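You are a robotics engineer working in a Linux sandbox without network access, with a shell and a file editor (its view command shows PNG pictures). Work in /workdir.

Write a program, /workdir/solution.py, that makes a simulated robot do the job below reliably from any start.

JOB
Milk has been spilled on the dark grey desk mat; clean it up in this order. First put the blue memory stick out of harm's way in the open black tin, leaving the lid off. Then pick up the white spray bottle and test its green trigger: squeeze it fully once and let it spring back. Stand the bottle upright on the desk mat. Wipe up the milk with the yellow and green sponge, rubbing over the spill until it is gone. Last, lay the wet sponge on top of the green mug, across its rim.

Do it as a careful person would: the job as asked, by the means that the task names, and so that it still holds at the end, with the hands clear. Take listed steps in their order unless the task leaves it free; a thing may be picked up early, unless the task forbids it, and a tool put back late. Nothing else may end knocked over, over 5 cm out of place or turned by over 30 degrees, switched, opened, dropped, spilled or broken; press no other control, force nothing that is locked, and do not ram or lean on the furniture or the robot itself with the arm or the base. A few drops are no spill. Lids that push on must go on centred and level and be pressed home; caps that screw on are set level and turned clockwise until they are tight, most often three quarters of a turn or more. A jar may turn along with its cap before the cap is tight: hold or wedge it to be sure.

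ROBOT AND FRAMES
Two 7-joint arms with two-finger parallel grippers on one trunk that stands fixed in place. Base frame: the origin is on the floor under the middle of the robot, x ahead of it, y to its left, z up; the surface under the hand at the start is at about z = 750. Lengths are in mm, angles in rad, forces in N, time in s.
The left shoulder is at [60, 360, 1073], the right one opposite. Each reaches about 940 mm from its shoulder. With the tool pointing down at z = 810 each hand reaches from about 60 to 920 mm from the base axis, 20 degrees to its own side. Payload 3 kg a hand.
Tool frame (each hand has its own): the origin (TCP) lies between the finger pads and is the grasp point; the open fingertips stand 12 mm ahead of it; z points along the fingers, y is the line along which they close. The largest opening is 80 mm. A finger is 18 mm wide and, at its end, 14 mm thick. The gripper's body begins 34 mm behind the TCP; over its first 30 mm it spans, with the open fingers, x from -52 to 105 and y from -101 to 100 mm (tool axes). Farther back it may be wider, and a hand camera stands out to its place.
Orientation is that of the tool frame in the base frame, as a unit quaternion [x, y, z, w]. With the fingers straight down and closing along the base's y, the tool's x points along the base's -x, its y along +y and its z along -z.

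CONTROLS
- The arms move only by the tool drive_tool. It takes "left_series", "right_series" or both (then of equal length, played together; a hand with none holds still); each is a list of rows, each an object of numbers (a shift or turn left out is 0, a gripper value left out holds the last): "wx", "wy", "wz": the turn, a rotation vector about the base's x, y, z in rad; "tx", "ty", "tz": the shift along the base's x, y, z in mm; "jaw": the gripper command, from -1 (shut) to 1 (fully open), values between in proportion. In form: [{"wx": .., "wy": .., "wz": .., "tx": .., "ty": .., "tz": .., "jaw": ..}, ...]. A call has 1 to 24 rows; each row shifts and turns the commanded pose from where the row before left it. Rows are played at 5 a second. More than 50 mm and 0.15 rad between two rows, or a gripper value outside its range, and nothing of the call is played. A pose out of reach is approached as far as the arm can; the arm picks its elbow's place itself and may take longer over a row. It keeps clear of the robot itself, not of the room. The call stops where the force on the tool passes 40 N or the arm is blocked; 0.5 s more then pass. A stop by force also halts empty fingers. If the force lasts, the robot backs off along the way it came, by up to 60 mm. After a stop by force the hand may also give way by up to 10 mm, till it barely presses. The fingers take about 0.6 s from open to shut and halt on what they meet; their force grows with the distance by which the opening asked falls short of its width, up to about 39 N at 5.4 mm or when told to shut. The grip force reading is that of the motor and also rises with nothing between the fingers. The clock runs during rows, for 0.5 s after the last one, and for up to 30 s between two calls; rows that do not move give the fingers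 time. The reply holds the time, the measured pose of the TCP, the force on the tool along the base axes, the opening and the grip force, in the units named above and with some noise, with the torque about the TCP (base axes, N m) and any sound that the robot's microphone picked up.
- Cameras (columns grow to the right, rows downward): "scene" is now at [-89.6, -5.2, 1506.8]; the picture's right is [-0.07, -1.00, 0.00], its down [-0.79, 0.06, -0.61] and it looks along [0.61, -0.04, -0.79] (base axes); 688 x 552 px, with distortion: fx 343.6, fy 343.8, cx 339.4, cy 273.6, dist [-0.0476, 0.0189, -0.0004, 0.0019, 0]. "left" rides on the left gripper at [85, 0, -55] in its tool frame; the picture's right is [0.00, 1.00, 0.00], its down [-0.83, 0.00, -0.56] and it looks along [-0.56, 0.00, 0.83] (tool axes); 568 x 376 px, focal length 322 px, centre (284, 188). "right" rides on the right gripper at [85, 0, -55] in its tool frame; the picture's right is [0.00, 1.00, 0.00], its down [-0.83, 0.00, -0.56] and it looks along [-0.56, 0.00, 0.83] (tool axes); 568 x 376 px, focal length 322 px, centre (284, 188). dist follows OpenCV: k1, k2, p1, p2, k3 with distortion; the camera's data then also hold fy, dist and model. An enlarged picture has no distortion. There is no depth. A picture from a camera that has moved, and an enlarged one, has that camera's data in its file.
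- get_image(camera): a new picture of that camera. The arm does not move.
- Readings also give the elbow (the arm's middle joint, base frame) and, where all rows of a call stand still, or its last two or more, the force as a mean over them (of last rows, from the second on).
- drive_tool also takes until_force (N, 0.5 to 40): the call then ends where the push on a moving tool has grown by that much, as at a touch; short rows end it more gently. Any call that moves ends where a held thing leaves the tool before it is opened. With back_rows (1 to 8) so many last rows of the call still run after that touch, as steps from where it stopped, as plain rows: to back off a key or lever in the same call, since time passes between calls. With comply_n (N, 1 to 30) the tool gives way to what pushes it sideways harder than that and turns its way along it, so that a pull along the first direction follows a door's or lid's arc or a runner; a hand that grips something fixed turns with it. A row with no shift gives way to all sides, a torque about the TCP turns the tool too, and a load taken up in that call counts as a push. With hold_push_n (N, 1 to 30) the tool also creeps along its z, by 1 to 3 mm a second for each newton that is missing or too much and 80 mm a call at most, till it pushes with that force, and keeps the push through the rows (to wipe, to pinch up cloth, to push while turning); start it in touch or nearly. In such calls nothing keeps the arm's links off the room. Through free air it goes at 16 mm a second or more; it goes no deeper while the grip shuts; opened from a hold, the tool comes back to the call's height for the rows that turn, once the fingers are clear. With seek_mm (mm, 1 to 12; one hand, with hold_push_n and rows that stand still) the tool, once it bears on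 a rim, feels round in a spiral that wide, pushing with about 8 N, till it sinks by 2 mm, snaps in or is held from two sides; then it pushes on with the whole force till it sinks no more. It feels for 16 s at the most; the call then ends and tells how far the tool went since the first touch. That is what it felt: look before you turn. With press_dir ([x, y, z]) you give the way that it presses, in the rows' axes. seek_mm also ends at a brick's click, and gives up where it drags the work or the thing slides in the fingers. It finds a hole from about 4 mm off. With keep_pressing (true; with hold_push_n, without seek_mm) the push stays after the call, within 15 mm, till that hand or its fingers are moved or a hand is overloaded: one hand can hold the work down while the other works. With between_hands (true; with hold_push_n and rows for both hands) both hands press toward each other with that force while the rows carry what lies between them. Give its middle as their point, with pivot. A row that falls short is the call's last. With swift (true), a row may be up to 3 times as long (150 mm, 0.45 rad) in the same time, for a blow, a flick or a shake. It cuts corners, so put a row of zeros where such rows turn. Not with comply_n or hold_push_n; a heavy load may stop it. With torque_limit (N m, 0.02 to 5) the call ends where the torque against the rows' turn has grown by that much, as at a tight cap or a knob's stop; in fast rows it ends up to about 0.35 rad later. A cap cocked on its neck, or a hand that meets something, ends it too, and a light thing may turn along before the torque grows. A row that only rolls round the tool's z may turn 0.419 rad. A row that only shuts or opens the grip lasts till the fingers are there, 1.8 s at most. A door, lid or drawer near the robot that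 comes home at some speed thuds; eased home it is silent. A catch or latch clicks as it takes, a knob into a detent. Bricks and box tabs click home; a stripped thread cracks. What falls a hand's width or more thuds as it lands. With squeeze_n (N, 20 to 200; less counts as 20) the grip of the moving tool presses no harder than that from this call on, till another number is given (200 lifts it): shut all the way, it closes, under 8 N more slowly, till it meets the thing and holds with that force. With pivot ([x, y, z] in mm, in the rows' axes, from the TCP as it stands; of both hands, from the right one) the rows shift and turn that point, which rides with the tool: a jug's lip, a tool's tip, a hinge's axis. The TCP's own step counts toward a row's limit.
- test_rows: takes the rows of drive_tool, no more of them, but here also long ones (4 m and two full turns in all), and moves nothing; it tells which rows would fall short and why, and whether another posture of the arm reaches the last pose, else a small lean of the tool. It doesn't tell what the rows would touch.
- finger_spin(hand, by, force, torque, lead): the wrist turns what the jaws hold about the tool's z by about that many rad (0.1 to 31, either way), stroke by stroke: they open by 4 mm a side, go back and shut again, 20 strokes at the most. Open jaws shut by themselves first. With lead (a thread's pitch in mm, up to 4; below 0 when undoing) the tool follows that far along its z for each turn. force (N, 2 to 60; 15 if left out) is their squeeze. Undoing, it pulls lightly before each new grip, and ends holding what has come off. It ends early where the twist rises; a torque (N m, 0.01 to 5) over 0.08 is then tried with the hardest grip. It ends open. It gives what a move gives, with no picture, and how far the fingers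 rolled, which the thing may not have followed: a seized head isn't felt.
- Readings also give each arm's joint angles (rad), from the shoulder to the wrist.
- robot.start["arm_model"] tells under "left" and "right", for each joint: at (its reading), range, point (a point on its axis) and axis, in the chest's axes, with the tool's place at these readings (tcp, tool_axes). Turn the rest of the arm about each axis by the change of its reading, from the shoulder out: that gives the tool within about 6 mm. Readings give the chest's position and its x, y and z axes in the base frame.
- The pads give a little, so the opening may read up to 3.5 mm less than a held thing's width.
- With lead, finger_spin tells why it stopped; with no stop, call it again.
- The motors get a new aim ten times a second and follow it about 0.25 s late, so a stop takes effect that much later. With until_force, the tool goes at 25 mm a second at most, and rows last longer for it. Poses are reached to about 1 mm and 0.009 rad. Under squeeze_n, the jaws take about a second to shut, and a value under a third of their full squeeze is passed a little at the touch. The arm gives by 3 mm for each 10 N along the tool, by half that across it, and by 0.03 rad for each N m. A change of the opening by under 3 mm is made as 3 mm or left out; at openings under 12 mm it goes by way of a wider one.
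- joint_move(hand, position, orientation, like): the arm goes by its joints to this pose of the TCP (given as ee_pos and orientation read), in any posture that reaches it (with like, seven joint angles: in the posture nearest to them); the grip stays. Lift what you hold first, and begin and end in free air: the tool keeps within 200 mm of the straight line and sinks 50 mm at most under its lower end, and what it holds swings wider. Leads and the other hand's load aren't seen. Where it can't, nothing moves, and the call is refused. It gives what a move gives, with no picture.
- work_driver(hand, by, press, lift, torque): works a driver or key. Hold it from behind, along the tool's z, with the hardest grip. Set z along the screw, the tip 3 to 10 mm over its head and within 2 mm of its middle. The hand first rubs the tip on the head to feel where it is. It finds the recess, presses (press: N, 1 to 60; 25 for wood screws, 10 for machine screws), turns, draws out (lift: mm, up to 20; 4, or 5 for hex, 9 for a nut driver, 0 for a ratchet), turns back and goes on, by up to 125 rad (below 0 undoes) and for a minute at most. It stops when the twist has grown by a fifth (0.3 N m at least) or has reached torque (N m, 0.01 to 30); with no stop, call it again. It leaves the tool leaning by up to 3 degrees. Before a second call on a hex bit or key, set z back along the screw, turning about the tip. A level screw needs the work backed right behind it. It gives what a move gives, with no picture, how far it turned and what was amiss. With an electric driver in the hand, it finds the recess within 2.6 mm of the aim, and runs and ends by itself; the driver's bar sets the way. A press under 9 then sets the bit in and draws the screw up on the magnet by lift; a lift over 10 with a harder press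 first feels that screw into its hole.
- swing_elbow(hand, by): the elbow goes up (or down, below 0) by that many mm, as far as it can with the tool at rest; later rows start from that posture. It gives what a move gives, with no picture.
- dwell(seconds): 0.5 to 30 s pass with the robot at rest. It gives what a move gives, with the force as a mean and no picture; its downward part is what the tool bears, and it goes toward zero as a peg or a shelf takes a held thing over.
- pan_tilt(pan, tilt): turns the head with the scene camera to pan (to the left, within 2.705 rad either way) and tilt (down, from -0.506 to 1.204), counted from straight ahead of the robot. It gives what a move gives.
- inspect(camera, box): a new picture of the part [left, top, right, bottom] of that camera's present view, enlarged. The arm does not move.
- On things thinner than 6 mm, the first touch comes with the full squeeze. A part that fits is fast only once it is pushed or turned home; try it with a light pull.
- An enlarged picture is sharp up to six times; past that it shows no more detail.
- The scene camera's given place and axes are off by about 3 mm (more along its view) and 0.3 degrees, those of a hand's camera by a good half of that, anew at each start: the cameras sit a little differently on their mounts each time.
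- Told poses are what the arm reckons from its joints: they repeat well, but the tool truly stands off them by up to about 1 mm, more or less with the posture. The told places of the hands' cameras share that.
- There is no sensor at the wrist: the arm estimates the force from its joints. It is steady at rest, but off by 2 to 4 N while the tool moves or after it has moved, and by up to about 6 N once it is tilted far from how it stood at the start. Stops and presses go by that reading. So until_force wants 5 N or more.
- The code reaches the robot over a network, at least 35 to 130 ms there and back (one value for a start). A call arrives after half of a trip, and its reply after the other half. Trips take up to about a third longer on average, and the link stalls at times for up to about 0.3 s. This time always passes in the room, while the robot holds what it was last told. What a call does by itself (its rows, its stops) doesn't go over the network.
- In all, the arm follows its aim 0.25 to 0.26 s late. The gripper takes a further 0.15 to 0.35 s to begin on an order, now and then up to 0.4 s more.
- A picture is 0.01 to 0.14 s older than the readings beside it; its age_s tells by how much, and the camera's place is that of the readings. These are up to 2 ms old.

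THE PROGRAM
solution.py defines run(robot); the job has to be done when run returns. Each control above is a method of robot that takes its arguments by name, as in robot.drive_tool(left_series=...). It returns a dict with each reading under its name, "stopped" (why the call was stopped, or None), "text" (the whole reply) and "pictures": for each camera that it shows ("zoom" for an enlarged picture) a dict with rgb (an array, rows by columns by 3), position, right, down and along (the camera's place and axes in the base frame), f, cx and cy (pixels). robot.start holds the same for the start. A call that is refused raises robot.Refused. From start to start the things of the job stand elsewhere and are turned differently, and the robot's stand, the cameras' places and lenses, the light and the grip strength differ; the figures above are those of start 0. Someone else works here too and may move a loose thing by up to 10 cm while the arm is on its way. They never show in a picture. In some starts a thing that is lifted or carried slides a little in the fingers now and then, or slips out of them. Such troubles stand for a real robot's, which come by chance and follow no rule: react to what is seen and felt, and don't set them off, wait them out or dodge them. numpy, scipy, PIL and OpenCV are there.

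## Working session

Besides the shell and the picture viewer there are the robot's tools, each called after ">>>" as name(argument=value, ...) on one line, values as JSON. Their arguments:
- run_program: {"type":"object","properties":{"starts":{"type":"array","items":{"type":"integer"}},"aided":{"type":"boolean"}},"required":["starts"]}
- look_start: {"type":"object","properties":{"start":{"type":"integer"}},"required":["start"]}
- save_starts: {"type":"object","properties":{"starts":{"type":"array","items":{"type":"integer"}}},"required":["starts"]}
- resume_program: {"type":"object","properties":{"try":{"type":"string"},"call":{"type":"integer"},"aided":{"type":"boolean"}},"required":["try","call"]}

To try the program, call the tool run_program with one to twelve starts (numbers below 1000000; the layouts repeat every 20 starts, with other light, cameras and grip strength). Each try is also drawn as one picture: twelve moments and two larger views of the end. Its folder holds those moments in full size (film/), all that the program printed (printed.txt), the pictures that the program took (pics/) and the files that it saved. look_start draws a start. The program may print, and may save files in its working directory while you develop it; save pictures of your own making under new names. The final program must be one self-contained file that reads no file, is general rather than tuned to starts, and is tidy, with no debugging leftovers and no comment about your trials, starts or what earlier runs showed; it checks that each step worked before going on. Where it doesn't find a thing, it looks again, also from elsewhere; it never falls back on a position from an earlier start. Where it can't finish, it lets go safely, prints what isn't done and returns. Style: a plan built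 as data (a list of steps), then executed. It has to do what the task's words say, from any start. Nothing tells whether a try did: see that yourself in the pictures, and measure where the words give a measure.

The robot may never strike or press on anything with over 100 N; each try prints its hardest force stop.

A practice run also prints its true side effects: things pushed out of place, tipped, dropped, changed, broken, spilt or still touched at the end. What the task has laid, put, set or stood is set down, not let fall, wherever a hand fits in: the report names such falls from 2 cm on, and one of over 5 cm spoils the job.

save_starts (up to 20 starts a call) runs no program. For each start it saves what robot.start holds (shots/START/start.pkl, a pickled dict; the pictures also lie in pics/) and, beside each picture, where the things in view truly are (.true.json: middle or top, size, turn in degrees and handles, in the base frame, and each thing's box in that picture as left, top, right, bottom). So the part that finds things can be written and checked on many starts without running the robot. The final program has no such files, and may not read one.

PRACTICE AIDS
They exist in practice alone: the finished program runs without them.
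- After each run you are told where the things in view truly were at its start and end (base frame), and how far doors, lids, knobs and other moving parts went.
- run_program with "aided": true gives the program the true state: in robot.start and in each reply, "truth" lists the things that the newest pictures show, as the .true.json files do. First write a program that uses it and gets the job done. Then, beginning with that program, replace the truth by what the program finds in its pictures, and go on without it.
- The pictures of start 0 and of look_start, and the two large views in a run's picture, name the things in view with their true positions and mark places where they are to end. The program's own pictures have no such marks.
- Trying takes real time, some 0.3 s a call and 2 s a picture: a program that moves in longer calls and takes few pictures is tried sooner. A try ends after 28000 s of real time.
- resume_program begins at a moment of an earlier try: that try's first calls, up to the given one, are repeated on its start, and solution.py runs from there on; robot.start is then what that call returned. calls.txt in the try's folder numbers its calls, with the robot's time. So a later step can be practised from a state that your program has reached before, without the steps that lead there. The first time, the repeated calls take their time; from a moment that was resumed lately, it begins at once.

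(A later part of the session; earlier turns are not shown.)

```bash
cd /workdir && cat src/p3_arm.py src/p4_world.py
```

```text
# ---------------------------------------------------------------- moving

class Arm:
    """One arm: its readings, its moves and what it holds."""

    def __init__(self, job, hand):
        self.job, self.hand = job, hand
        self.held, self.seat = None, None  # the name of the thing in the fingers, and its pose in the tool frame
        self.camera_errors = []

    def reading(self, name):
        return self.job.reading[f"{self.hand}_{name}"]

    pos = property(lambda self: np.array(self.reading("ee_pos")))
    tool = property(lambda self: Pose(self.pos, Rotation.from_quat(self.reading("orientation")).as_matrix()))
    q = property(lambda self: np.array(self.reading("joint angles")))
    width = property(lambda self: self.reading("gripper_width"))
    grip = property(lambda self: self.reading("grasp_force"))
    load = property(lambda self: self.tool.compose(self.seat))

    def parts(self, with_load=True):
        """The arm and what it holds, as they stand in the way of a camera."""
        parts = [("", centre + 1.1 * radius * BALL) for centre, radius in zip(*hull_balls(self.hand, self.q, []))]
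        if self.held and with_load:
            parts += placed([("", 1.15 * points) for _, points in THINGS[self.held].shape], self.load)
        return parts + placed(both_fingers(FINGER, self.width), self.tool)

    def blocks(self, but=None):
        return self.job.blocks(without=(self.held, but))

    def calibrate(self, view):
        """Measure how far the hand camera sits off its told place from where it shows the fingertips."""
        tool = self.tool
        across = np.cross(tool.pos - view.eye, tool.rot[:, 1])
        freedoms = np.c_[[tool.rot[:, 1], across / np.linalg.norm(across)], np.zeros((2, 3))]
        tried = [tool.moved(step @ freedoms, tool.pos) for step in product((-2, 0, 2), (-4, -2, 0, 2, 4))]
        seen = best_fit([view], both_fingers(FINGERTIP, self.width), tried, freedoms)
        self.camera_errors.append((seen.pos - tool.pos) @ tool.rot)

    def command(self, name, **arguments):
        """Give a command that moves the arm; returns why it stopped, or None."""
        stopped = self.job.call(name, **arguments)["stopped"]
        if self.held and (self.width < 4 or self.grip < 3):
            name, self.held = self.held, None
            raise Setback(f"the {name} slipped out of the fingers")
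        return stopped

    def drive(self, rows, **options):
        for first in range(0, len(rows), 24):
            series = [{key: float(value) for key, value in row.items()} for row in rows[first:first + 24]]
            stopped = self.command("drive_tool", **{f"{self.hand}_series": series}, **options)
            if stopped:
                return stopped
        return None

    def line(self, pos, rot=None, step=25.0, **options):
        shift = pos - self.pos
        turn = np.zeros(3) if rot is None else Rotation.from_matrix(rot @ self.tool.rot.T).as_rotvec()
        count = int(np.ceil(max(1, np.linalg.norm(shift) / step, np.linalg.norm(turn) / 0.1)))
        row = dict(zip(("tx", "ty", "tz", "wx", "wy", "wz"), np.r_[shift, turn] / count))
        return self.drive([row] * count, **options)

    @staticmethod
    def insist(move):
        """Make a move, again if it ended only because a soft thing shifted in the fingers; returns why it stopped."""
        for _ in range(5):
            stopped = move()
            if not stopped or "left the tool" not in stopped:
                break
        return stopped

    def glide(self, pos, rot=None, step=25.0):
        """Go straight to a pose through free air."""
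        stopped = self.insist(lambda: self.line(pos, rot, step))
        if stopped or np.linalg.norm(self.pos - pos) > 12:
            raise Setback(f"the {self.hand} arm did not get through: {stopped or 'out of reach'}")

    def feel(self, pos, rot=None, force=6.0):
        """Go slowly to a pose, or as far as a light touch."""
        self.insist(lambda: self.line(pos, rot, 5.0, until_force=force))

    def jaws(self, opening):
        self.drive([{"jaw": opening / 40 - 1}, {}, {}])

    def clearance(self, q, blocks):
        extra = finger_balls(self.width)
        if self.held:
            extra += [(*self.seat.apply(ball[:3]), ball[3]) for ball in THINGS[self.held].balls]
        return gap(*hull_balls(self.hand, q, extra), blocks)

    def rehearse(self, poses, blocks):
        """The least clearance on straight moves through some poses; below zero if the arm can't follow."""
        q, room = self.q, np.inf
        for start, end in zip([self.tool, *poses], poses):
            step = np.r_[end.pos - start.pos, Rotation.from_matrix(end.rot @ start.rot.T).as_rotvec()]
            count = int(max(np.linalg.norm(step[:3]) / 20, np.linalg.norm(step[3:]) / 0.1)) + 1
            for share in np.arange(1, count + 1) / count:
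                q, there = reach(self.hand, q, *start.moved(share * step, start.pos))
                room = min(room, self.clearance(q, blocks) if there else -1)
        return room

    def choose(self, poses, blocks, rise=0.0, tolls=0.0):
        """The best of some poses, each to be reached straight down from rise above, and the posture up there."""
        swivels = np.linspace(-1.2, 1.2, 9)
        number = np.repeat(np.arange(len(poses)), len(swivels))
        pos, rot = (np.array(part)[number] for part in zip(*poses))
        q, fine = postures(self.hand, pos, rot, np.tile(swivels, len(poses)))
        room = self.clearance(q, blocks)
        for height in np.linspace(0, rise, int(rise // 30) + 2)[1:]:
            q, there = reach(self.hand, q, pos + height * UP, rot, 2)
            fine, room = fine & there, np.minimum(room, self.clearance(q, blocks))
        worth = np.minimum(room, 35) - np.broadcast_to(tolls, len(poses))[number]
        worth -= 2 * abs(q[:, 2]) + abs(q - self.q).max(1)
        if not (fine & (room > 2)).any():
            raise Setback("there is no room for the hand")
        best = np.where(fine & (room > 2), worth, -np.inf).argmax()
        return poses[number[best]], q[best]

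    def travel(self, goal):
        """Go by the joints to a posture, round everything that is known."""
        def toll(q):
            return 100 * np.maximum(0, np.maximum(LOW + 0.1 - q, q - HIGH + 0.1)).sum(-1)

        blocks = self.blocks() + [block((600, 0, DESK - 40), (2000, 3000, 100))]
        way = route(self.q, goal, lambda q: self.clearance(q, blocks), np.array([0.4] * 6 + [0.8]), toll)
        if way is None:
            raise Setback(f"there is no free way for the {self.hand} arm")
        for q in way:
            tool = link_frames(self.hand, q)[6]
            pose = dict(position=tool[:3, 3].tolist(), orientation=Rotation.from_matrix(tool[:3, :3]).as_quat().tolist())
            stopped = self.insist(lambda: self.command("joint_move", hand=self.hand, like=q.tolist(), **pose))
            if stopped:
                raise Setback(f"the {self.hand} arm did not get through: {stopped}")

    def go(self, *poses):
        """Go to whichever of some poses in free air suits the arm, the first being the most welcome."""
        self.travel(self.choose(poses, self.blocks(), tolls=5.0 * np.arange(len(poses)))[1])

    def take(self, name, opening, least, most):
        """Close the fingers on a thing and check by their width that they have it."""
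        self.jaws(opening)
        self.job.call("dwell", seconds=0.5)
        if not least < self.width < most or self.grip < 3:
            raise Setback(f"the fingers missed the {name}")
        seat = self.tool.inverse().compose(self.job.known.pop(name))
        askew = Rotation.align_vectors([(0, 1, 0)], [max([*seat.rot.T, *-seat.rot.T], key=lambda axis: axis[1])])[0]
        self.held, self.seat = name, Pose(seat.pos * (1, 0, 1), askew.as_matrix() @ seat.rot)

    def release(self, opening, rise):
        """Let go of the held thing and back off upward."""
        self.job.known[self.held], self.held = self.load, None
        self.jaws(opening)
        self.glide(self.pos + rise * UP)


# ---------------------------------------------------------------- keeping track of the desk

# rests: the ways a thing can stand or lie; spacing: of the grid it is sought on; least: the evidence that proves it;
# boxes (middle, size, rounding): what the arm keeps clear of; balls (x, y, z, radius): the same while it is carried.
Thing = namedtuple("Thing", "shape rests spacing least boxes balls")
ON_SIDE = Rotation.from_euler("x", np.pi / 2).as_matrix()
THINGS = {
    "bottle": Thing(BOTTLE, [level((0, 0, 0))], 12, 0.4,
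                    [((0, 0, 65), (106, 58, 130), 24), ((0, 0, 150), (82, 48, 40), 20), ((0, 0, 198), (44, 38, 56), 18),
                     ((9, 0, 248), (100, 25, 44), 6), ((42, 0, 215), (16, 14, 30), 0)],
                    [(x, 0, z, 29) for x in (-25, 0, 25) for z in (24, 60, 100)]),
    "mug": Thing(MUG, [level((0, 0, 0))], 12, 0.4, [((0, 0, 48), (80, 80, 96), 40), ((0, 0, 55), (156, 16, 70), 0)], []),
    "sponge": Thing(SPONGE, [level((0, 0, 16)), Pose(30 * UP, ON_SIDE)], 10, 0.55, [((0, 0, 0), (90, 60, 32), 0)],
                    [(x, 0, 0, 22) for x in (-28, 0, 28)]),
    "tin": Thing(TIN, [level((0, 0, 0))], 8, 0.5, [], []),
    "stick": Thing(STICK, [level((0, 0, 4)), Pose(9 * UP, ON_SIDE)], 5, 0.15, [], [(x, 0, 0, 10) for x in (-20, 0, 20)]),
}
YAWS = np.radians(np.arange(0, 360, 20))
# Places for the right hand to look down from, measured from the mat's corner.
LOOKOUTS = [(30, -224, 1150), (130, -320, 1150), (110, -40, 1150), (90, 200, 1150)]
# The part of the mat that is watched for milk, in cells of 2 mm, measured from its corner.
MAT_CELLS = np.stack([*np.meshgrid(np.arange(0, 380, 2.0), np.arange(0, 460, 2.0), indexing="ij"),
                      np.full((190, 230), MAT)], -1)


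class Job:
    """The robot, and all that has been seen and done so far."""

    def __init__(self, robot):
        self.robot, self.reading = robot, robot.start
        self.left, self.right = Arm(self, "left"), Arm(self, "right")
        self.corner, self.known, self.hand_view = None, {}, None
        self.spill, self.dirty = (np.zeros(MAT_CELLS.shape[:2], bool) for _ in range(2))
        self.trigger_squeezed = False
        self.setbacks, self.random = 0, np.random.default_rng(0)

    def call(self, name, **arguments):
        try:
            reply = getattr(self.robot, name)(**arguments)
        except self.robot.Refused as refusal:
            raise Setback(f"{name} was refused: {refusal}") from None
        if "clock" in reply:
            self.reading = reply
        return reply

    def look(self, arm, at_load=False):
        """A view from an arm's hand camera, of the desk or of what the right hand holds."""
        view = View(self.call("get_image", camera=arm.hand)["pictures"][arm.hand], 2.5)
        if not arm.held and 20 < arm.width < 30:
            arm.calibrate(view)
        if arm.camera_errors:
            view.eye -= arm.tool.rot @ np.median(arm.camera_errors, 0)
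        return view.behind(self.left.parts() + self.right.parts(with_load=not at_load))

    def look_from_head(self, target, radius):
        """An enlarged view of what lies within a radius of a target."""
        camera = self.robot.start["pictures"]["scene"]
        x, y, z = way = target - camera["position"]
        self.call("pan_tilt", pan=float(np.arctan2(y, x)), tilt=float(min(1.2, np.arctan2(-z, np.hypot(x, y)))))
        half = min(camera["f"] * radius / np.linalg.norm(way), 280)
        box = [int(camera[middle] + side * half * share) for side in (-1, 1) for middle, share in (("cx", 1), ("cy", 0.8))]
        view = View(self.call("inspect", camera="scene", box=box)["pictures"]["zoom"], 1.0)
        return view.behind(self.left.parts() + self.right.parts())

    def look_over_desk(self):
        return self.look_from_head(self.corner + (170, -50, 800), 520)

    def in_the_way(self, but=None):
        """The parts of the things that may hide others."""
        return [part for name, pose in self.known.items() if name != but and THINGS[name].boxes
                for part in placed(THINGS[name].shape, pose)]

    def blocks(self, without=()):
        """What an arm keeps clear of. While the bottle's place is unknown, that is anywhere it could stand."""
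        poses = {**self.known, **({self.right.held: self.right.load} if self.right.held else {})}
        boxes = [*ROOM.values()] + ([] if "bottle" in poses else [((-20, -470, DESK), (400, 450, DESK + 275))])
        blocks = [block(self.corner + np.add(low, high) / 2, np.subtract(high, low)) for low, high in boxes]
        return blocks + [block(pose.apply(middle), size, pose.yaw, rounding) for name, pose in poses.items()
                         if name not in without for middle, size, rounding in THINGS[name].boxes]

    def on_mat(self, points):
        inward = np.asarray(points) - self.corner
        return bool(np.all(inward[..., :2] > 0) and np.all(inward[..., :2] < (380, 880)))

    def ground(self, name, pos):
        """The height of what a thing would rest on at a place."""
        if name == "sponge" and "mug" in self.known and np.linalg.norm((pos - self.known["mug"].pos)[:2]) < 40:
            return self.known["mug"].pos[2] + MUG_HEIGHT
        if name == "stick" and "tin" in self.known and (abs(self.known["tin"].inverse().apply(pos))[:2] < (45, 28)).all():
            return self.known["tin"].pos[2] + TIN_FLOOR
        return MAT if self.on_mat(pos) else DESK

    def find_corner(self, views, around, span):
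        """The mat's corner as some views show it, or None."""
        low, high = np.r_[around[:2] - span, DESK], around + span
        pose = best_fit(views, CORNER, guesses(views, CORNER, low, high, 5, YAWS[:1]), level_freedoms(5)[:2])
        evidence, area = match(views, CORNER, pose)
        return pose.pos * (1, 1, 0) if evidence > 0.45 and area > 9000 else None

    def find(self, name, views, span=None):
        """Look for a thing all over the desk, or within a span of where it was; forget it if it is not there."""
        thing, before = THINGS[name], self.known.pop(name, None)
        views = [view.behind(self.in_the_way(but=name)) for view in views]
        low, high = self.corner + (5, -465, DESK), self.corner + (400, 450, DESK)
        if span:
            low, high = np.r_[before.pos[:2] - span, self.ground(name, before.pos)], before.pos + span
        found = []
        for rest in thing.rests:
            shape, freedoms = placed(thing.shape, rest), level_freedoms(thing.spacing)
            poses = guesses(views, shape, low, high, thing.spacing, YAWS)
            if before:
                poses.append(level(np.r_[before.pos[:2], self.ground(name, before.pos)], before.yaw))
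            if name == "sponge" and "mug" in self.known:
                poses += [level(self.known["mug"].pos + MUG_HEIGHT * UP, yaw) for yaw in YAWS[:9:3]]
            pose = best_fit(views, shape, poses, freedoms)
            pose = refine(views, shape, level(np.r_[pose.pos[:2], self.ground(name, pose.pos)], pose.yaw), freedoms / 3)
            found.append(pose.compose(rest))
        pose = max(found, key=lambda pose: merit(views, thing.shape, pose))
        evidence, area = match(views, thing.shape, pose)
        if evidence > thing.least and area > 0.4 * np.prod(np.ptp(points_of(thing.shape), axis=0)[:2]):
            self.known[name] = pose

    def need(self, name):
        if name not in self.known:
            raise Setback(f"the {name} is not to be seen")
        return self.known[name]

    def survey(self):
        """Find everything on the desk anew, from further places as long as something is missing."""
        views, wanted = [], [name for name in THINGS if name != self.right.held]
        for lookout in LOOKOUTS:
            self.right.go(*[Pose(self.corner + lookout, down(np.pi + turn)) for turn in (0, 0.4, -0.4)])
            self.hand_view = self.look(self.right)
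            views += [self.hand_view, self.look_over_desk()]
            corner = self.find_corner(views, self.corner, 30)
            self.corner, self.known = self.corner if corner is None else corner, {}
            for name in wanted:
                self.find(name, views)
            if len(self.known) == len(wanted):
                break

    def check_obstacles(self, view):
        """Raise a setback if a view shows that the bottle or the mug is no longer where it was."""
        for name in {"bottle", "mug"} & set(self.known):
            views, shape, pose = [view.behind(self.in_the_way(but=name))], THINGS[name].shape, self.known[name]
            if match(views, shape, pose)[1] > 5000:
                seen = refine(views, shape, pose, level_freedoms(8)[:2])
                if match(views, shape, seen)[0] < 0.2 or np.linalg.norm(seen.pos - pose.pos) > 25:
                    raise Setback(f"the {name} is no longer where it was")

    def look_for_milk(self):
        """Mark the cells of the mat that show milk: thick and white, or as a sharp-edged film by the spill."""
        def near(mask, cells):
            return cv2.dilate(mask.view(np.uint8), np.ones((2 * cells + 1,) * 2)) > 0

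        def opened(image, cells):
            return cv2.morphologyEx(image, cv2.MORPH_OPEN, np.ones((cells, cells)))

        view = self.look_from_head(self.corner + (170, 150, MAT), 300)
        corner = self.find_corner([view], self.corner, 25)
        if corner is None:
            raise Setback("the mat's corner is not to be seen")
        clutter = [("", corner + brick(*zip(*ROOM[name]))) for name in ("mouse", "keyboard")]
        light = view.behind(clutter + self.in_the_way()).sample(view.light, corner + MAT_CELLS)
        x, y, _ = np.moveaxis(MAT_CELLS, -1, 0)
        logo = (abs(x - 37) < 18) & (abs(y - 102) < 80)
        plain = ~near(light == 0, 2) & ~logo & (np.minimum(x, y) > 8) & (x + y > 36)
        if plain[self.spill].sum() < 0.7 * self.spill.sum():
            raise Setback("the spill is hidden from the camera")
        usual = np.median(light[plain])
        light = cv2.GaussianBlur(np.where(plain, light, usual), (0, 0), 0.8)
        thick = opened(light, 2) > usual + 0.55
        self.spill |= thick
        sharp = light - cv2.erode(light, np.ones((4, 4))) > 0.1
        film = opened(light - opened(light, 45), 3) > 0.12
        self.dirty |= near(thick | (film & sharp & ~near(~plain, 3) & near(self.spill, 12)), 2)
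```

```bash
cd /workdir && cat src/p5_steps.py src/dev_tail.py
```

```text
# ---------------------------------------------------------------- picking up and setting down

def hover(job, name, options, rise):
    """Bring the right hand over a thing and look at it closely; returns the tool pose for the work on it.

    options gives, for the thing's pose, the tool poses that would do and how unwelcome each is."""
    arm = job.right
    for _ in range(4):
        poses, tolls = options(job, job.need(name))
        tolls = tolls + 2 * job.setbacks * job.random.random(len(poses))
        planned, q = arm.choose(poses, arm.blocks(but=name), rise, tolls)
        arm.travel(q)
        job.hand_view, head_view = job.look(arm), job.look_over_desk()
        job.check_obstacles(head_view)
        job.find(name, [job.hand_view, head_view] if name == "mug" else [job.hand_view], span=30)
        goal = min(options(job, job.need(name))[0],
                   key=lambda pose: np.linalg.norm(pose.pos - planned.pos) + 200 * np.linalg.norm(pose.rot - planned.rot))
        above = Pose(goal.pos + rise * UP, goal.rot)
        if np.linalg.norm(goal.pos - planned.pos) < 25 and arm.rehearse([above, goal], arm.blocks(but=name)) > 2:
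            arm.glide(*above)
            return goal
    raise Setback(f"there is no safe way down to the {name}")


def reach_down(job, name, goal, last, landmark):
    """Lower the open fingers round a thing, the last stretch by feel, and see that it is still there."""
    arm = job.right
    arm.glide(goal.pos + last * UP, goal.rot)
    arm.feel(*goal)
    if arm.pos[2] > goal.pos[2] + 3:
        arm.glide(arm.pos + 2 * UP)
    views, pose = [job.look(arm)], job.known[name]
    seen = refine(views, landmark, pose, level_freedoms(3)[:2])
    if match(views, landmark, seen)[0] < 0.1 or np.linalg.norm(seen.pos - pose.pos) > 10:
        raise Setback(f"the {name} is not between the fingers")


def extent(name, pose, direction):
    """How far a thing reaches, least and most, along a direction."""
    reaches = pose.apply(points_of(THINGS[name].shape)) @ direction
    return np.array([reaches.min(), reaches.max()])


def breadth(name, pose):
    return np.ptp(extent(name, pose, heading(pose.yaw + np.pi / 2)))


def set_down(job):
    """Lower what the right hand holds until it rests on something, and let go."""
    arm = job.right
    arm.feel(arm.pos - (extent(arm.held, arm.load, UP)[0] - DESK + 8) * UP)
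    arm.release({"stick": arm.width + 5, "bottle": 60, "sponge": 80}[arm.held], 90)


# ---------------------------------------------------------------- the stick

def stick_grips(job, stick):
    """Grips across the stick, at the spot where the fingers find the most bare desk beside it."""
    frame = level(np.r_[stick.pos[:2], stick.pos[2] + 5], stick.yaw)
    spots = brick(np.arange(-18.0, 16), (-1.5, 0, 1.5), (0,))
    outer = breadth("stick", stick) / 2 + 17
    footprint = brick(np.linspace(-12, 12, 13), [side * (outer + y) for side in (-1, 1) for y in range(-10, 5, 2)], (0,))
    clutter = np.clip((3.9 - job.hand_view.light) / 0.4, 0, 1)
    cost = 300 * job.hand_view.sample(clutter, frame.apply(spots[:, None] + footprint)).mean(1)
    cost += abs(spots[:, 0] + 4) / 10 + abs(spots[:, 1]) / 3
    if job.setbacks > 1:
        cost += 0.3 * job.setbacks * spots[:, 0] * np.sin(2 * job.setbacks)
    spot = np.r_[frame.apply(spots[cost.argmin()])[:2], job.ground("stick", stick.pos) + 14]
    ways = list(product((0, np.pi), np.radians([0, -10, 10, -20, 20])))
    poses = [Pose(spot + 9 * abs(np.sin(pitch)) * UP, down(stick.yaw + flip, pitch)) for flip, pitch in ways]
    return poses, np.array([60 * abs(pitch) for _, pitch in ways])


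def tin_releases(job, tin):
    """Tool poses that rest the stick on the tin's floor, or just over it where the fingers would not fit in."""
    arm, poses, tolls = job.right, [], []
    stick, tips = arm.seat.apply(points_of(STICK)), brick((-9, 9), (-24, 24), (12,))
    along, across, _ = tin.rot.T
    for flip, turn, pitch, roll, shift in product((0, np.pi), np.radians([0, -35, 35]), np.radians(range(-30, 31, 10)),
                                                  np.radians([0, -10, 10]), (0, -11, 11)):
        rot = down(tin.yaw + flip + turn, pitch, roll)
        fits = abs(across @ rot) @ (18, arm.width + 34.6, 13) < 53.5
        height = max((TIN_FLOOR if fits else TIN_RIM + 1) - (tips @ rot[2]).min(), TIN_FLOOR - (stick @ rot[2]).min())
        centred = (0 if fits else arm.seat.pos[0] / 2, 0, 6)
        pos = tin.pos + (shift - along @ rot @ arm.seat.pos) * along - (across @ rot @ centred) * across + height * UP
        poses.append(Pose(pos, rot))
        tolls.append(16 * abs(turn) + 40 * abs(pitch) + 50 * abs(roll) + abs(shift) / 5 + (0 if fits else 6))
    return poses, np.array(tolls)


def stick_in_tin(job):
    ends = job.need("tin").inverse().compose(job.need("stick")).apply([(-26, 0, 0), (26, 0, 0)])
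    return bool((abs(ends[:, :2]) < (46, 26)).all())


def stow_stick(job):
    arm = job.right
    if not arm.held:
        if job.setbacks > 2 and stick_in_tin(job):
            return
        arm.jaws(breadth("stick", job.need("stick")) + 6.5)
        goal = hover(job, "stick", stick_grips, 100)
        width = breadth("stick", job.known["stick"])
        if abs(arm.width - width - 6.5) > 2:
            arm.jaws(width + 6.5)
        reach_down(job, "stick", goal, 24, STICK)
        arm.take("stick", 0, width - 4, width + 3)
        arm.glide(arm.pos + 55 * UP)
    arm.seat = arm.tool.inverse().compose(sight_load(job, arm, STICK, slip_freedoms(arm.tool)))
    goal = hover(job, "tin", tin_releases, 50)
    arm.glide(goal.pos + 25 * UP)
    arm.feel(goal.pos - UP)
    if extent("stick", arm.load, UP)[0] > job.known["tin"].pos[2] + TIN_RIM + 4:
        raise Setback("the stick met something above the tin")
    arm.release(arm.width + 5, 100)
    views = [job.look(arm)]
    job.find("tin", views, span=10)
    job.need("tin")
    job.find("stick", views, span=30)
    if not stick_in_tin(job):
        raise Setback("the stick is not inside the tin")


# ---------------------------------------------------------------- the bottle

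def sight_load(job, arm, landmark, freedoms):
    """Where an arm's camera sees the thing in the right hand, which may have slid."""
    views, load = [job.look(arm, at_load=True)], job.right.load
    tried = [Pose(load.pos - sunk * UP, load.rot) for sunk in (0, 8, 16, 24)]
    seen = best_fit(views, landmark, tried, freedoms, job.right.pos)
    if match(views, landmark, seen)[0] < 0.1:
        raise Setback(f"the {job.right.held} is not seen in the fingers")
    return seen


def bottle_grips(job, bottle):
    """Grips on the bottle's head from above, with the nozzle in front of the hand camera."""
    pitches = np.radians([0, -12, 12])
    return [Pose(bottle.apply((0, 0, 250)), down(bottle.yaw, pitch)) for pitch in pitches], 80 * abs(pitches)


def check_bottle_grip(job):
    arm = job.right
    seen = sight_load(job, arm, NOZZLE + TRIGGER, slip_freedoms(arm.tool)[:2])
    slid, arm.seat = np.linalg.norm(seen.pos - arm.load.pos), arm.tool.inverse().compose(seen)
    if slid > 6:
        raise Setback("the bottle slid in the fingers")


def bottle_route(job, spot):
    """Tool poses that carry the bottle low round the other things to a spot, best with its nozzle to the robot."""
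    def bottle_at(state):
        return level(state[:3], state[3])

    def clearance(states):
        c, s = np.cos(states[..., 3:]), np.sin(states[..., 3:])
        x, _, z, radii = np.array(THINGS["bottle"].balls).T
        return gap(states[..., None, :3] + np.stack([x * c, x * s, z + 0 * c], -1), radii, blocks)

    def toll(states):
        return np.maximum(0, start[2] - states[..., 2]) + np.maximum(0, job.corner[0] + 40 - states[..., 0]) / 5

    arm = job.right
    blocks, start = arm.blocks(), np.r_[arm.load.pos, arm.load.yaw]
    turn = wrapped(np.pi - start[3])
    for turn in (turn, turn - 2 * np.pi * np.sign(turn), wrapped(-start[3])):
        way = route(start, np.r_[spot, start[3] + turn], clearance, np.array([60, 60, 8, 0.6]), toll, 25) or []
        states = [a + share * (b - a) for a, b in zip([start, *way], way)
                  for share in np.linspace(0, 1, int(abs(b - a)[3] // 2) + 2)[1:]]
        poses = [bottle_at(state).compose(arm.seat.inverse()) for state in states]
        if poses and arm.rehearse(poses, blocks) > 5:
            return poses
    raise Setback("there is no way to carry the bottle to the mat")


def bring_bottle(job):
    """See to it that the right hand holds the bottle a little above its place on the mat."""
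    arm, spot = job.right, job.corner + (106, 346, DESK + 42)
    if not arm.held:
        arm.jaws(70)
        reach_down(job, "bottle", hover(job, "bottle", bottle_grips, 90), 40, NOZZLE)
        arm.take("bottle", 0, 19, 29)
        arm.glide(arm.pos + (spot[2] - arm.load.pos[2]) * UP, step=10)
        check_bottle_grip(job)
    if np.linalg.norm(arm.load.pos - spot) > 25 or abs(np.sin(arm.load.yaw)) > 0.2:
        for pose in bottle_route(job, spot):
            arm.glide(*pose, step=20)
        check_bottle_grip(job)


def trigger_grip(bottle):
    """The left hand's pose for a pinch across the trigger and the bottle's neck."""
    side = bottle.rot[:, 1] * np.sign(bottle.rot[1, 1])
    return Pose(bottle.apply((16, 0, 207)), tool_axes(-side, -bottle.rot[:, 2]))


def squeeze_trigger(job):
    left, right = job.left, job.right
    bring_bottle(job)
    goal = trigger_grip(right.load)
    q, there = reach("left", (0.45, 0.22, 0, 2.37, 1.96, 1.34, -2.64), goal.apply((0, 0, -80)), goal.rot, 12)
    if not there:
        raise Setback("the left hand can't reach the trigger")
    left.travel(q)
    bottle = sight_load(job, left, COLLAR + NOZZLE + TRIGGER, slip_freedoms(right.tool))
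    if np.linalg.norm(trigger_grip(bottle).pos - goal.pos) > 12:
        raise Setback("the bottle slid in the fingers")
    goal = trigger_grip(bottle)
    left.glide(goal.apply((0, 0, -35)), goal.rot)
    left.feel(*goal)
    if np.linalg.norm(left.pos - goal.pos) > 5:
        raise Setback("the left hand met something on its way to the trigger")
    # The hand follows the closing jaws so that the finger behind the neck stays put.
    follow = dict(zip(("tx", "ty", "tz"), -1.7 * bottle.rot[:, 0]))
    left.jaws(66)
    left.drive([{"jaw": opening / 40 - 1, **follow} for opening in (62.5, 59, 55.5, 52)] + [{"jaw": 46 / 40 - 1}, {}, {}, {}])
    if not 47.5 < left.width < 54.5 or left.grip < 12:
        raise Setback("the trigger did not go all the way")


def open_left(job):
    """Ease the left hand off the trigger and draw it back far enough to see the bottle's head."""
    left = job.left
    if left.width < 60:
        follow = dict(zip(("tx", "ty", "tz"), 1.7 * job.right.tool.rot[:, 0] * (1, 1, 0)))
        left.drive([{"jaw": opening / 40 - 1, **follow} for opening in (55.5, 59, 62.5, 66)])
    left.jaws(80)
    left.glide(left.tool.apply((0, 0, -80)))


def park_left(job):
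    job.left.glide(job.corner + (90, 650, 1060), step=40)


def release_trigger(job):
    right = job.right
    if right.held:
        open_left(job)
        bottle = sight_load(job, job.left, COLLAR + NOZZLE, slip_freedoms(right.tool))
        pulled = bottle.moved(np.r_[0, 0, 0, 0.35 * bottle.rot[:, 1]], bottle.apply((35, 0, 245)))
        views = [job.look(job.left, at_load=True)]
        if match(views, TRIGGER, bottle)[0] < match(views, TRIGGER, pulled)[0]:
            raise Setback("the trigger has not sprung back")
        park_left(job)


def bottle_on_mat(job):
    return job.on_mat(job.need("bottle").apply(ring(0, 52, 28, 0.75)))


def stand_bottle(job):
    bring_bottle(job)
    set_down(job)
    job.find("bottle", [job.look(job.right)], span=20)
    if not bottle_on_mat(job):
        raise Setback("the bottle does not stand on the mat")


# ---------------------------------------------------------------- the sponge

def sponge_grips(job, sponge):
    """Grips across the top of the sponge, leaving its lower part free to wipe with."""
    spot = np.r_[sponge.pos[:2], extent("sponge", sponge, UP)[1] - 8]
    return [Pose(spot, down(sponge.yaw + flip)) for flip in (0, np.pi)], np.zeros(2)


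def hold_sponge(job):
    arm = job.right
    if not arm.held:
        arm.jaws(80)
        reach_down(job, "sponge", hover(job, "sponge", sponge_grips, 110), 30, SPONGE)
        width = breadth("sponge", job.known["sponge"])
        arm.take("sponge", 0.65 * width - 7, 0.65 * width - 8, width)
        arm.glide(arm.pos + 55 * UP, step=15)


def resting(arm, place, rot):
    """The tool pose that rests the middle of the sponge's underside on a place."""
    sponge = Pose(np.zeros(3), rot).compose(arm.seat)
    return Pose(place - np.r_[sponge.pos[:2], extent("sponge", sponge, UP)[0]], rot)


def rub(job, press):
    """Rub to and fro over the patch of the mat that has the most milk and room for the sponge."""
    arm, stroke = job.right, [{"tx": 15}] * 2 + [{"tx": -15}] * 4 + [{"tx": 15}] * 2
    swept = job.corner + MAT_CELLS[..., None, :] + brick((-36, 0, 36), (-22, 22), (22,))
    free = (gap(swept, 17, arm.blocks()) > 0) & (MAT_CELLS[..., :2] > (30, 36)).all(-1)
    milk = job.dirty.astype(np.float32)
    covered = cv2.boxFilter(milk, -1, (41, 33), normalize=False) + cv2.GaussianBlur(milk, (0, 0), 15)
    row, column = np.unravel_index((covered * free).argmax(), free.shape)
    if covered[row, column] < 1:
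        raise Setback("the sponge can't get at the milk")
    place = job.corner + MAT_CELLS[row, column] - press * UP
    goal, q = arm.choose([resting(arm, place, down(yaw)) for yaw in (np.pi / 2, -np.pi / 2)], arm.blocks(), 50)
    arm.travel(q)
    arm.glide(goal.pos + 15 * UP, goal.rot)
    for _ in range(5):
        arm.glide(*goal, step=10)
        arm.drive(3 * stroke)
    arm.glide(goal.pos + 55 * UP)
    job.dirty[max(row - 16, 0):row + 17, max(column - 20, 0):column + 21] = False


def wipe_milk(job):
    hold_sponge(job)
    for press in (3.5, 5, 6.5, 8, 8):
        job.right.go(*[Pose(job.corner + (250, y, z), down(yaw)) for z in (860, 920) for y in (60, 110)
                       for yaw in (np.pi / 2, -np.pi / 2)])
        job.look_for_milk()
        if not job.dirty.any():
            return
        while job.dirty.any():
            rub(job, press)
    raise Setback("the milk is not gone")


def mug_releases(job, mug):
    """Tool poses that rest the sponge on the mug's rim."""
    yaws = np.radians(range(0, 360, 30))
    return [resting(job.right, mug.pos + (MUG_HEIGHT - 1) * UP, down(yaw)) for yaw in yaws], np.zeros(len(yaws))


def sponge_on_mug(job):
    offset = job.need("sponge").pos - job.need("mug").pos
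    return bool(np.linalg.norm(offset[:2]) < 14 and offset[2] > MUG_HEIGHT)


def lay_sponge(job):
    arm = job.right
    hold_sponge(job)
    goal = hover(job, "mug", mug_releases, 100)
    arm.glide(goal.pos + 30 * UP)
    arm.feel(goal.pos)
    arm.release(80, 110)
    job.find("sponge", [job.look(arm)], span=20)
    if not sponge_on_mug(job):
        raise Setback("the sponge does not lie across the mug's rim")


# ---------------------------------------------------------------- the plan

def look_round(job):
    """Lift both hands out of the way, find the mat, and from it the things and the spill."""
    left, right = job.left, job.right
    left.glide(np.r_[left.pos[:2], max(left.pos[2], 1100)])
    left.glide(np.array([400.0, 280, 1100]), step=45)
    right.glide(np.r_[right.pos[:2], max(right.pos[2], 1150)] + 30 * (job.corner is None and job.setbacks > 0) * UP)
    right.jaws(24.5)
    for aim in ((450, -300, DESK), (450, 100, DESK), (350, -600, DESK)):
        if job.corner is None:
            job.corner = job.find_corner([job.look_from_head(np.array(aim), 500)], np.array(aim), 280)
    if job.corner is None:
        raise Setback("the desk mat is not to be seen")
    job.survey()
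    job.look_for_milk()
    if not job.spill.any():
        raise Setback("the spill is not to be seen")


def stand_back(job):
    """Take the hand away and see that everything is still as it was left."""
    job.right.jaws(24.5)
    job.survey()
    for holds, what in ((stick_in_tin, "the stick in the tin"), (bottle_on_mat, "the bottle on the mat"),
                        (sponge_on_mug, "the sponge on the mug")):
        if not holds(job):
            raise Setback(f"{what} is not to be seen")


Step = namedtuple("Step", "what do tries")
PLAN = [
    Step("find the things and the spill", look_round, 4),
    Step("put the memory stick in the tin", stow_stick, 9),
    Step("pick up the bottle and squeeze its trigger", squeeze_trigger, 8),
    Step("let the trigger spring back", release_trigger, 2),
    Step("stand the bottle on the mat", stand_bottle, 6),
    Step("wipe up the milk", wipe_milk, 7),
    Step("lay the sponge across the mug", lay_sponge, 7),
    Step("stand back and check the result", stand_back, 2),
]


def recover(job):
    """After a setback: free both hands, rise out of harm's way and look at the desk afresh."""
    left, right = job.left, job.right
    if job.corner is None:
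        return
    if abs(left.tool.rot[2, 2]) < 0.5 and left.pos[1] < job.corner[1] + 600:
        open_left(job)
        park_left(job)
    if right.held == "bottle":
        set_down(job)
    if not right.held and right.grip > 3:
        right.jaws(right.width + 6 if right.width > 4 else 24.5)
    heights = [z for z in np.arange(right.pos[2], 1120, 30)
               if right.rehearse([Pose(np.r_[right.pos[:2], z], right.tool.rot)], job.blocks(THINGS)) > 10]
    right.glide(np.r_[right.pos[:2], max(heights, default=right.pos[2] + 30)])
    job.survey()


def let_go(job):
    """Leave nothing in the hands, and the hands clear of the desk."""
    with suppress(Setback):
        recover(job)
    if job.right.held not in (None, "bottle"):
        with suppress(Setback):
            job.right.go(*[Pose(job.corner + (100, y, 850), down(np.pi / 2)) for y in (260, 460)])
    if job.right.held:
        with suppress(Setback):
            set_down(job)


def attempt(job, step):
    """Try a step until it works; returns why it did not, or None."""
    for job.setbacks in range(step.tries):
        try:
            if job.setbacks:
                recover(job)
            step.do(job)
            return None
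        except Setback as setback:
            why = setback
    return why


def run(robot):
    job = Job(robot)
    for number, step in enumerate(PLAN):
        why = attempt(job, step)
        if why:
            let_go(job)
            print(f"Stopped because {why}. Not done:", "; ".join(step.what for step in PLAN[number:]))
            return
    print("The job is done.")


# ================= development logging (not part of the final program)
import pickle, time, traceback
np.set_printoptions(precision=1, suppress=True, linewidth=200)
class D: n=0; shots=[]; job=None; truth={}; step=''; corner=None
def note(*a): print('%3d'%D.n,*[np.round(x,2) if isinstance(x,(float,np.ndarray,np.floating)) else x for x in a],file=open('log.txt','a'))
def _learn(r):
    seen=set()
    for t in r.get('truth') or []:
        n=t['name']
        if n=='memory stick' and (n in seen or t['centre'][1]<-860): continue
        seen.add(n); c=np.array(t['centre'],float); y=np.radians(t.get('yaw') or 0); p=None
        if n=='desk mat': D.corner=np.r_[c[:2]-(190,440),0]
        if n=='memory stick': k,p='stick',(c,y-np.pi/2)
        if n=='tin': k,p='tin',(c-8*UP,y)
        if n=='spray bottle': k,p='bottle',(c-135*UP-2.5*heading(y+np.pi),y+np.pi)
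        if n=='mug': k,p='mug',(c-47*UP-19*heading(y),y)
        if n=='spray bottle trigger' and t.get('now')!=D.truth.get('now'): D.truth['now']=t.get('now'); note('TRIGGER',t.get('now'))
        if n=='sponge':
            cs=np.array(t['corners']); e=max([cs[1]-cs[0],cs[2]-cs[1]],key=np.linalg.norm); k,p='sponge',(c,np.arctan2(e[1],e[0]))
        if p is not None:
            if k in D.truth and np.linalg.norm(p[0]-D.truth[k][0])>4 and D.job.right.held!=k: note('MOVED',k,D.truth[k][0],'->',p[0],p[1],'tilt',t.get('tilt'))
            D.truth[k]=p
_call=Job.call
def call(self,name,**k):
    D.job=self; D.n+=1; r=_call(self,name,**k); _learn(r)
    if r['stopped']: note('STOP',name,r['stopped'][:60],self.right.pos,self.right.width,self.right.grip)
    s=[l for l in r['text'].split('\n') if 'ound' in l or 'thud' in l]
    if s: note('SOUND',s)
    for cam,p in (r.get('pictures') or {}).items():
        D.shots.append(dict(tag=D.step,cam=k.get('camera'),n=D.n,pic={a:b for a,b in p.items() if a!='rgb'},truth=dict(D.truth),corner=D.corner,mycorner=self.corner,
            known={a:tuple(b) for a,b in self.known.items()},held=self.right.held,seat=self.right.seat and tuple(self.right.seat),cal=list(self.right.camera_errors),
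            read={a:b for a,b in self.reading.items() if a not in('pictures','truth','text')}))
    return r
Job.call=call
def _err(name,p):
    t=D.truth.get(name)
    return '' if t is None else 'err %s %.1f'%(p.pos-t[0],np.degrees(wrapped(p.yaw-t[1],np.pi if name in('tin','sponge') else 2*np.pi)))
_match=match
def match(views,shape,pose):
    D.m=_match(views,shape,pose); return D.m
_find=Job.find
def find(self,name,views,span=None):
    _find(self,name,views,span); p=self.known.get(name)
    note('find',name,span,'ev %.2f %d'%D.m,*(['NOTFOUND'] if p is None else [p.pos,'%.0f'%np.degrees(p.yaw),'SIDE' if p.rot[2,2]<.5 else '',_err(name,p)]))
Job.find=find
_fc=Job.find_corner
def find_corner(self,*a):
    c=_fc(self,*a); note('corner',c,'ev %.2f %d'%D.m,'' if c is None or D.corner is None else c-D.corner); return c
Job.find_corner=find_corner
_sl=sight_load
def sight_load(job,arm,lm,fr):
    p=_sl(job,arm,lm,fr); l=job.right.load
    note('load',arm.hand,job.right.held,'ev %.2f %d'%D.m,'shift',p.pos-l.pos,'turn',np.degrees(Rotation.from_matrix(p.rot@l.rot.T).as_rotvec()),_err(job.right.held,p)); return p
_rd=reach_down
def reach_down(job,name,goal,last,lm):
    try: _rd(job,name,goal,last,lm)
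    finally: note('down',name,job.right.pos-goal.pos,'ev %.2f %d'%D.m,'grip at',level(job.known[name].pos,job.known[name].yaw).inverse().apply(goal.pos))
_take=Arm.take
def take(self,*a):
    try: _take(self,*a)
    finally: note('take',a[0],self.width,self.grip)
Arm.take=take
_rel=Arm.release
def release(self,*a): note('release',self.held,self.pos,self.load.pos,self.reading('force')); _rel(self,*a)
Arm.release=release
_choose=Arm.choose
def choose(self,poses,blocks,*a,**k):
    p,q=_choose(self,poses,blocks,*a,**k); note('choose',[i for i,x in enumerate(poses) if x is p],p.pos,'z',p.rot[:,2]*100,'room %.0f'%self.clearance(q,blocks),q); return p,q
Arm.choose=choose
_milk=Job.look_for_milk
def look_for_milk(self):
    _milk(self); c=MAT_CELLS[self.dirty]; note('milk',self.spill.sum(),self.dirty.sum(),*([c.min(0)[:2],c.max(0)[:2]] if len(c) else []))
Job.look_for_milk=look_for_milk
_br=bottle_route
def bottle_route(job,spot):
    P=_br(job,spot); note('route',*['%s %.0f'%(p.pos-job.corner,np.degrees(p.yaw)) for p in P]); return P
_ol=open_left
def open_left(job):
    note('squeeze',job.left.width,job.left.grip,job.left.reading('force'),job.right.reading('force'),job.right.q)
    if D.truth: job.call('get_image',camera='left')
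    _ol(job)
def _init(self,*a): Exception.__init__(self,*a); note('SETBACK',*a)
Setback.__init__=_init
_attempt=attempt
def attempt(job,step):
    D.step=step.do.__name__; note('=====',D.step,job.reading['clock'],'cpu %.0f'%time.process_time()); return _attempt(job,step)
_run=run
def run(robot):
    D.n=0; D.shots=[]; D.truth={}; D.corner=None
    try: _run(robot)
    except Exception: note('CRASH',traceback.format_exc()); raise
    finally:
        note('END',D.job.reading['clock'],'cal',np.array(D.job.right.camera_errors).round(1).tolist()); pickle.dump(D.shots,open('shots.pkl','wb'))
```

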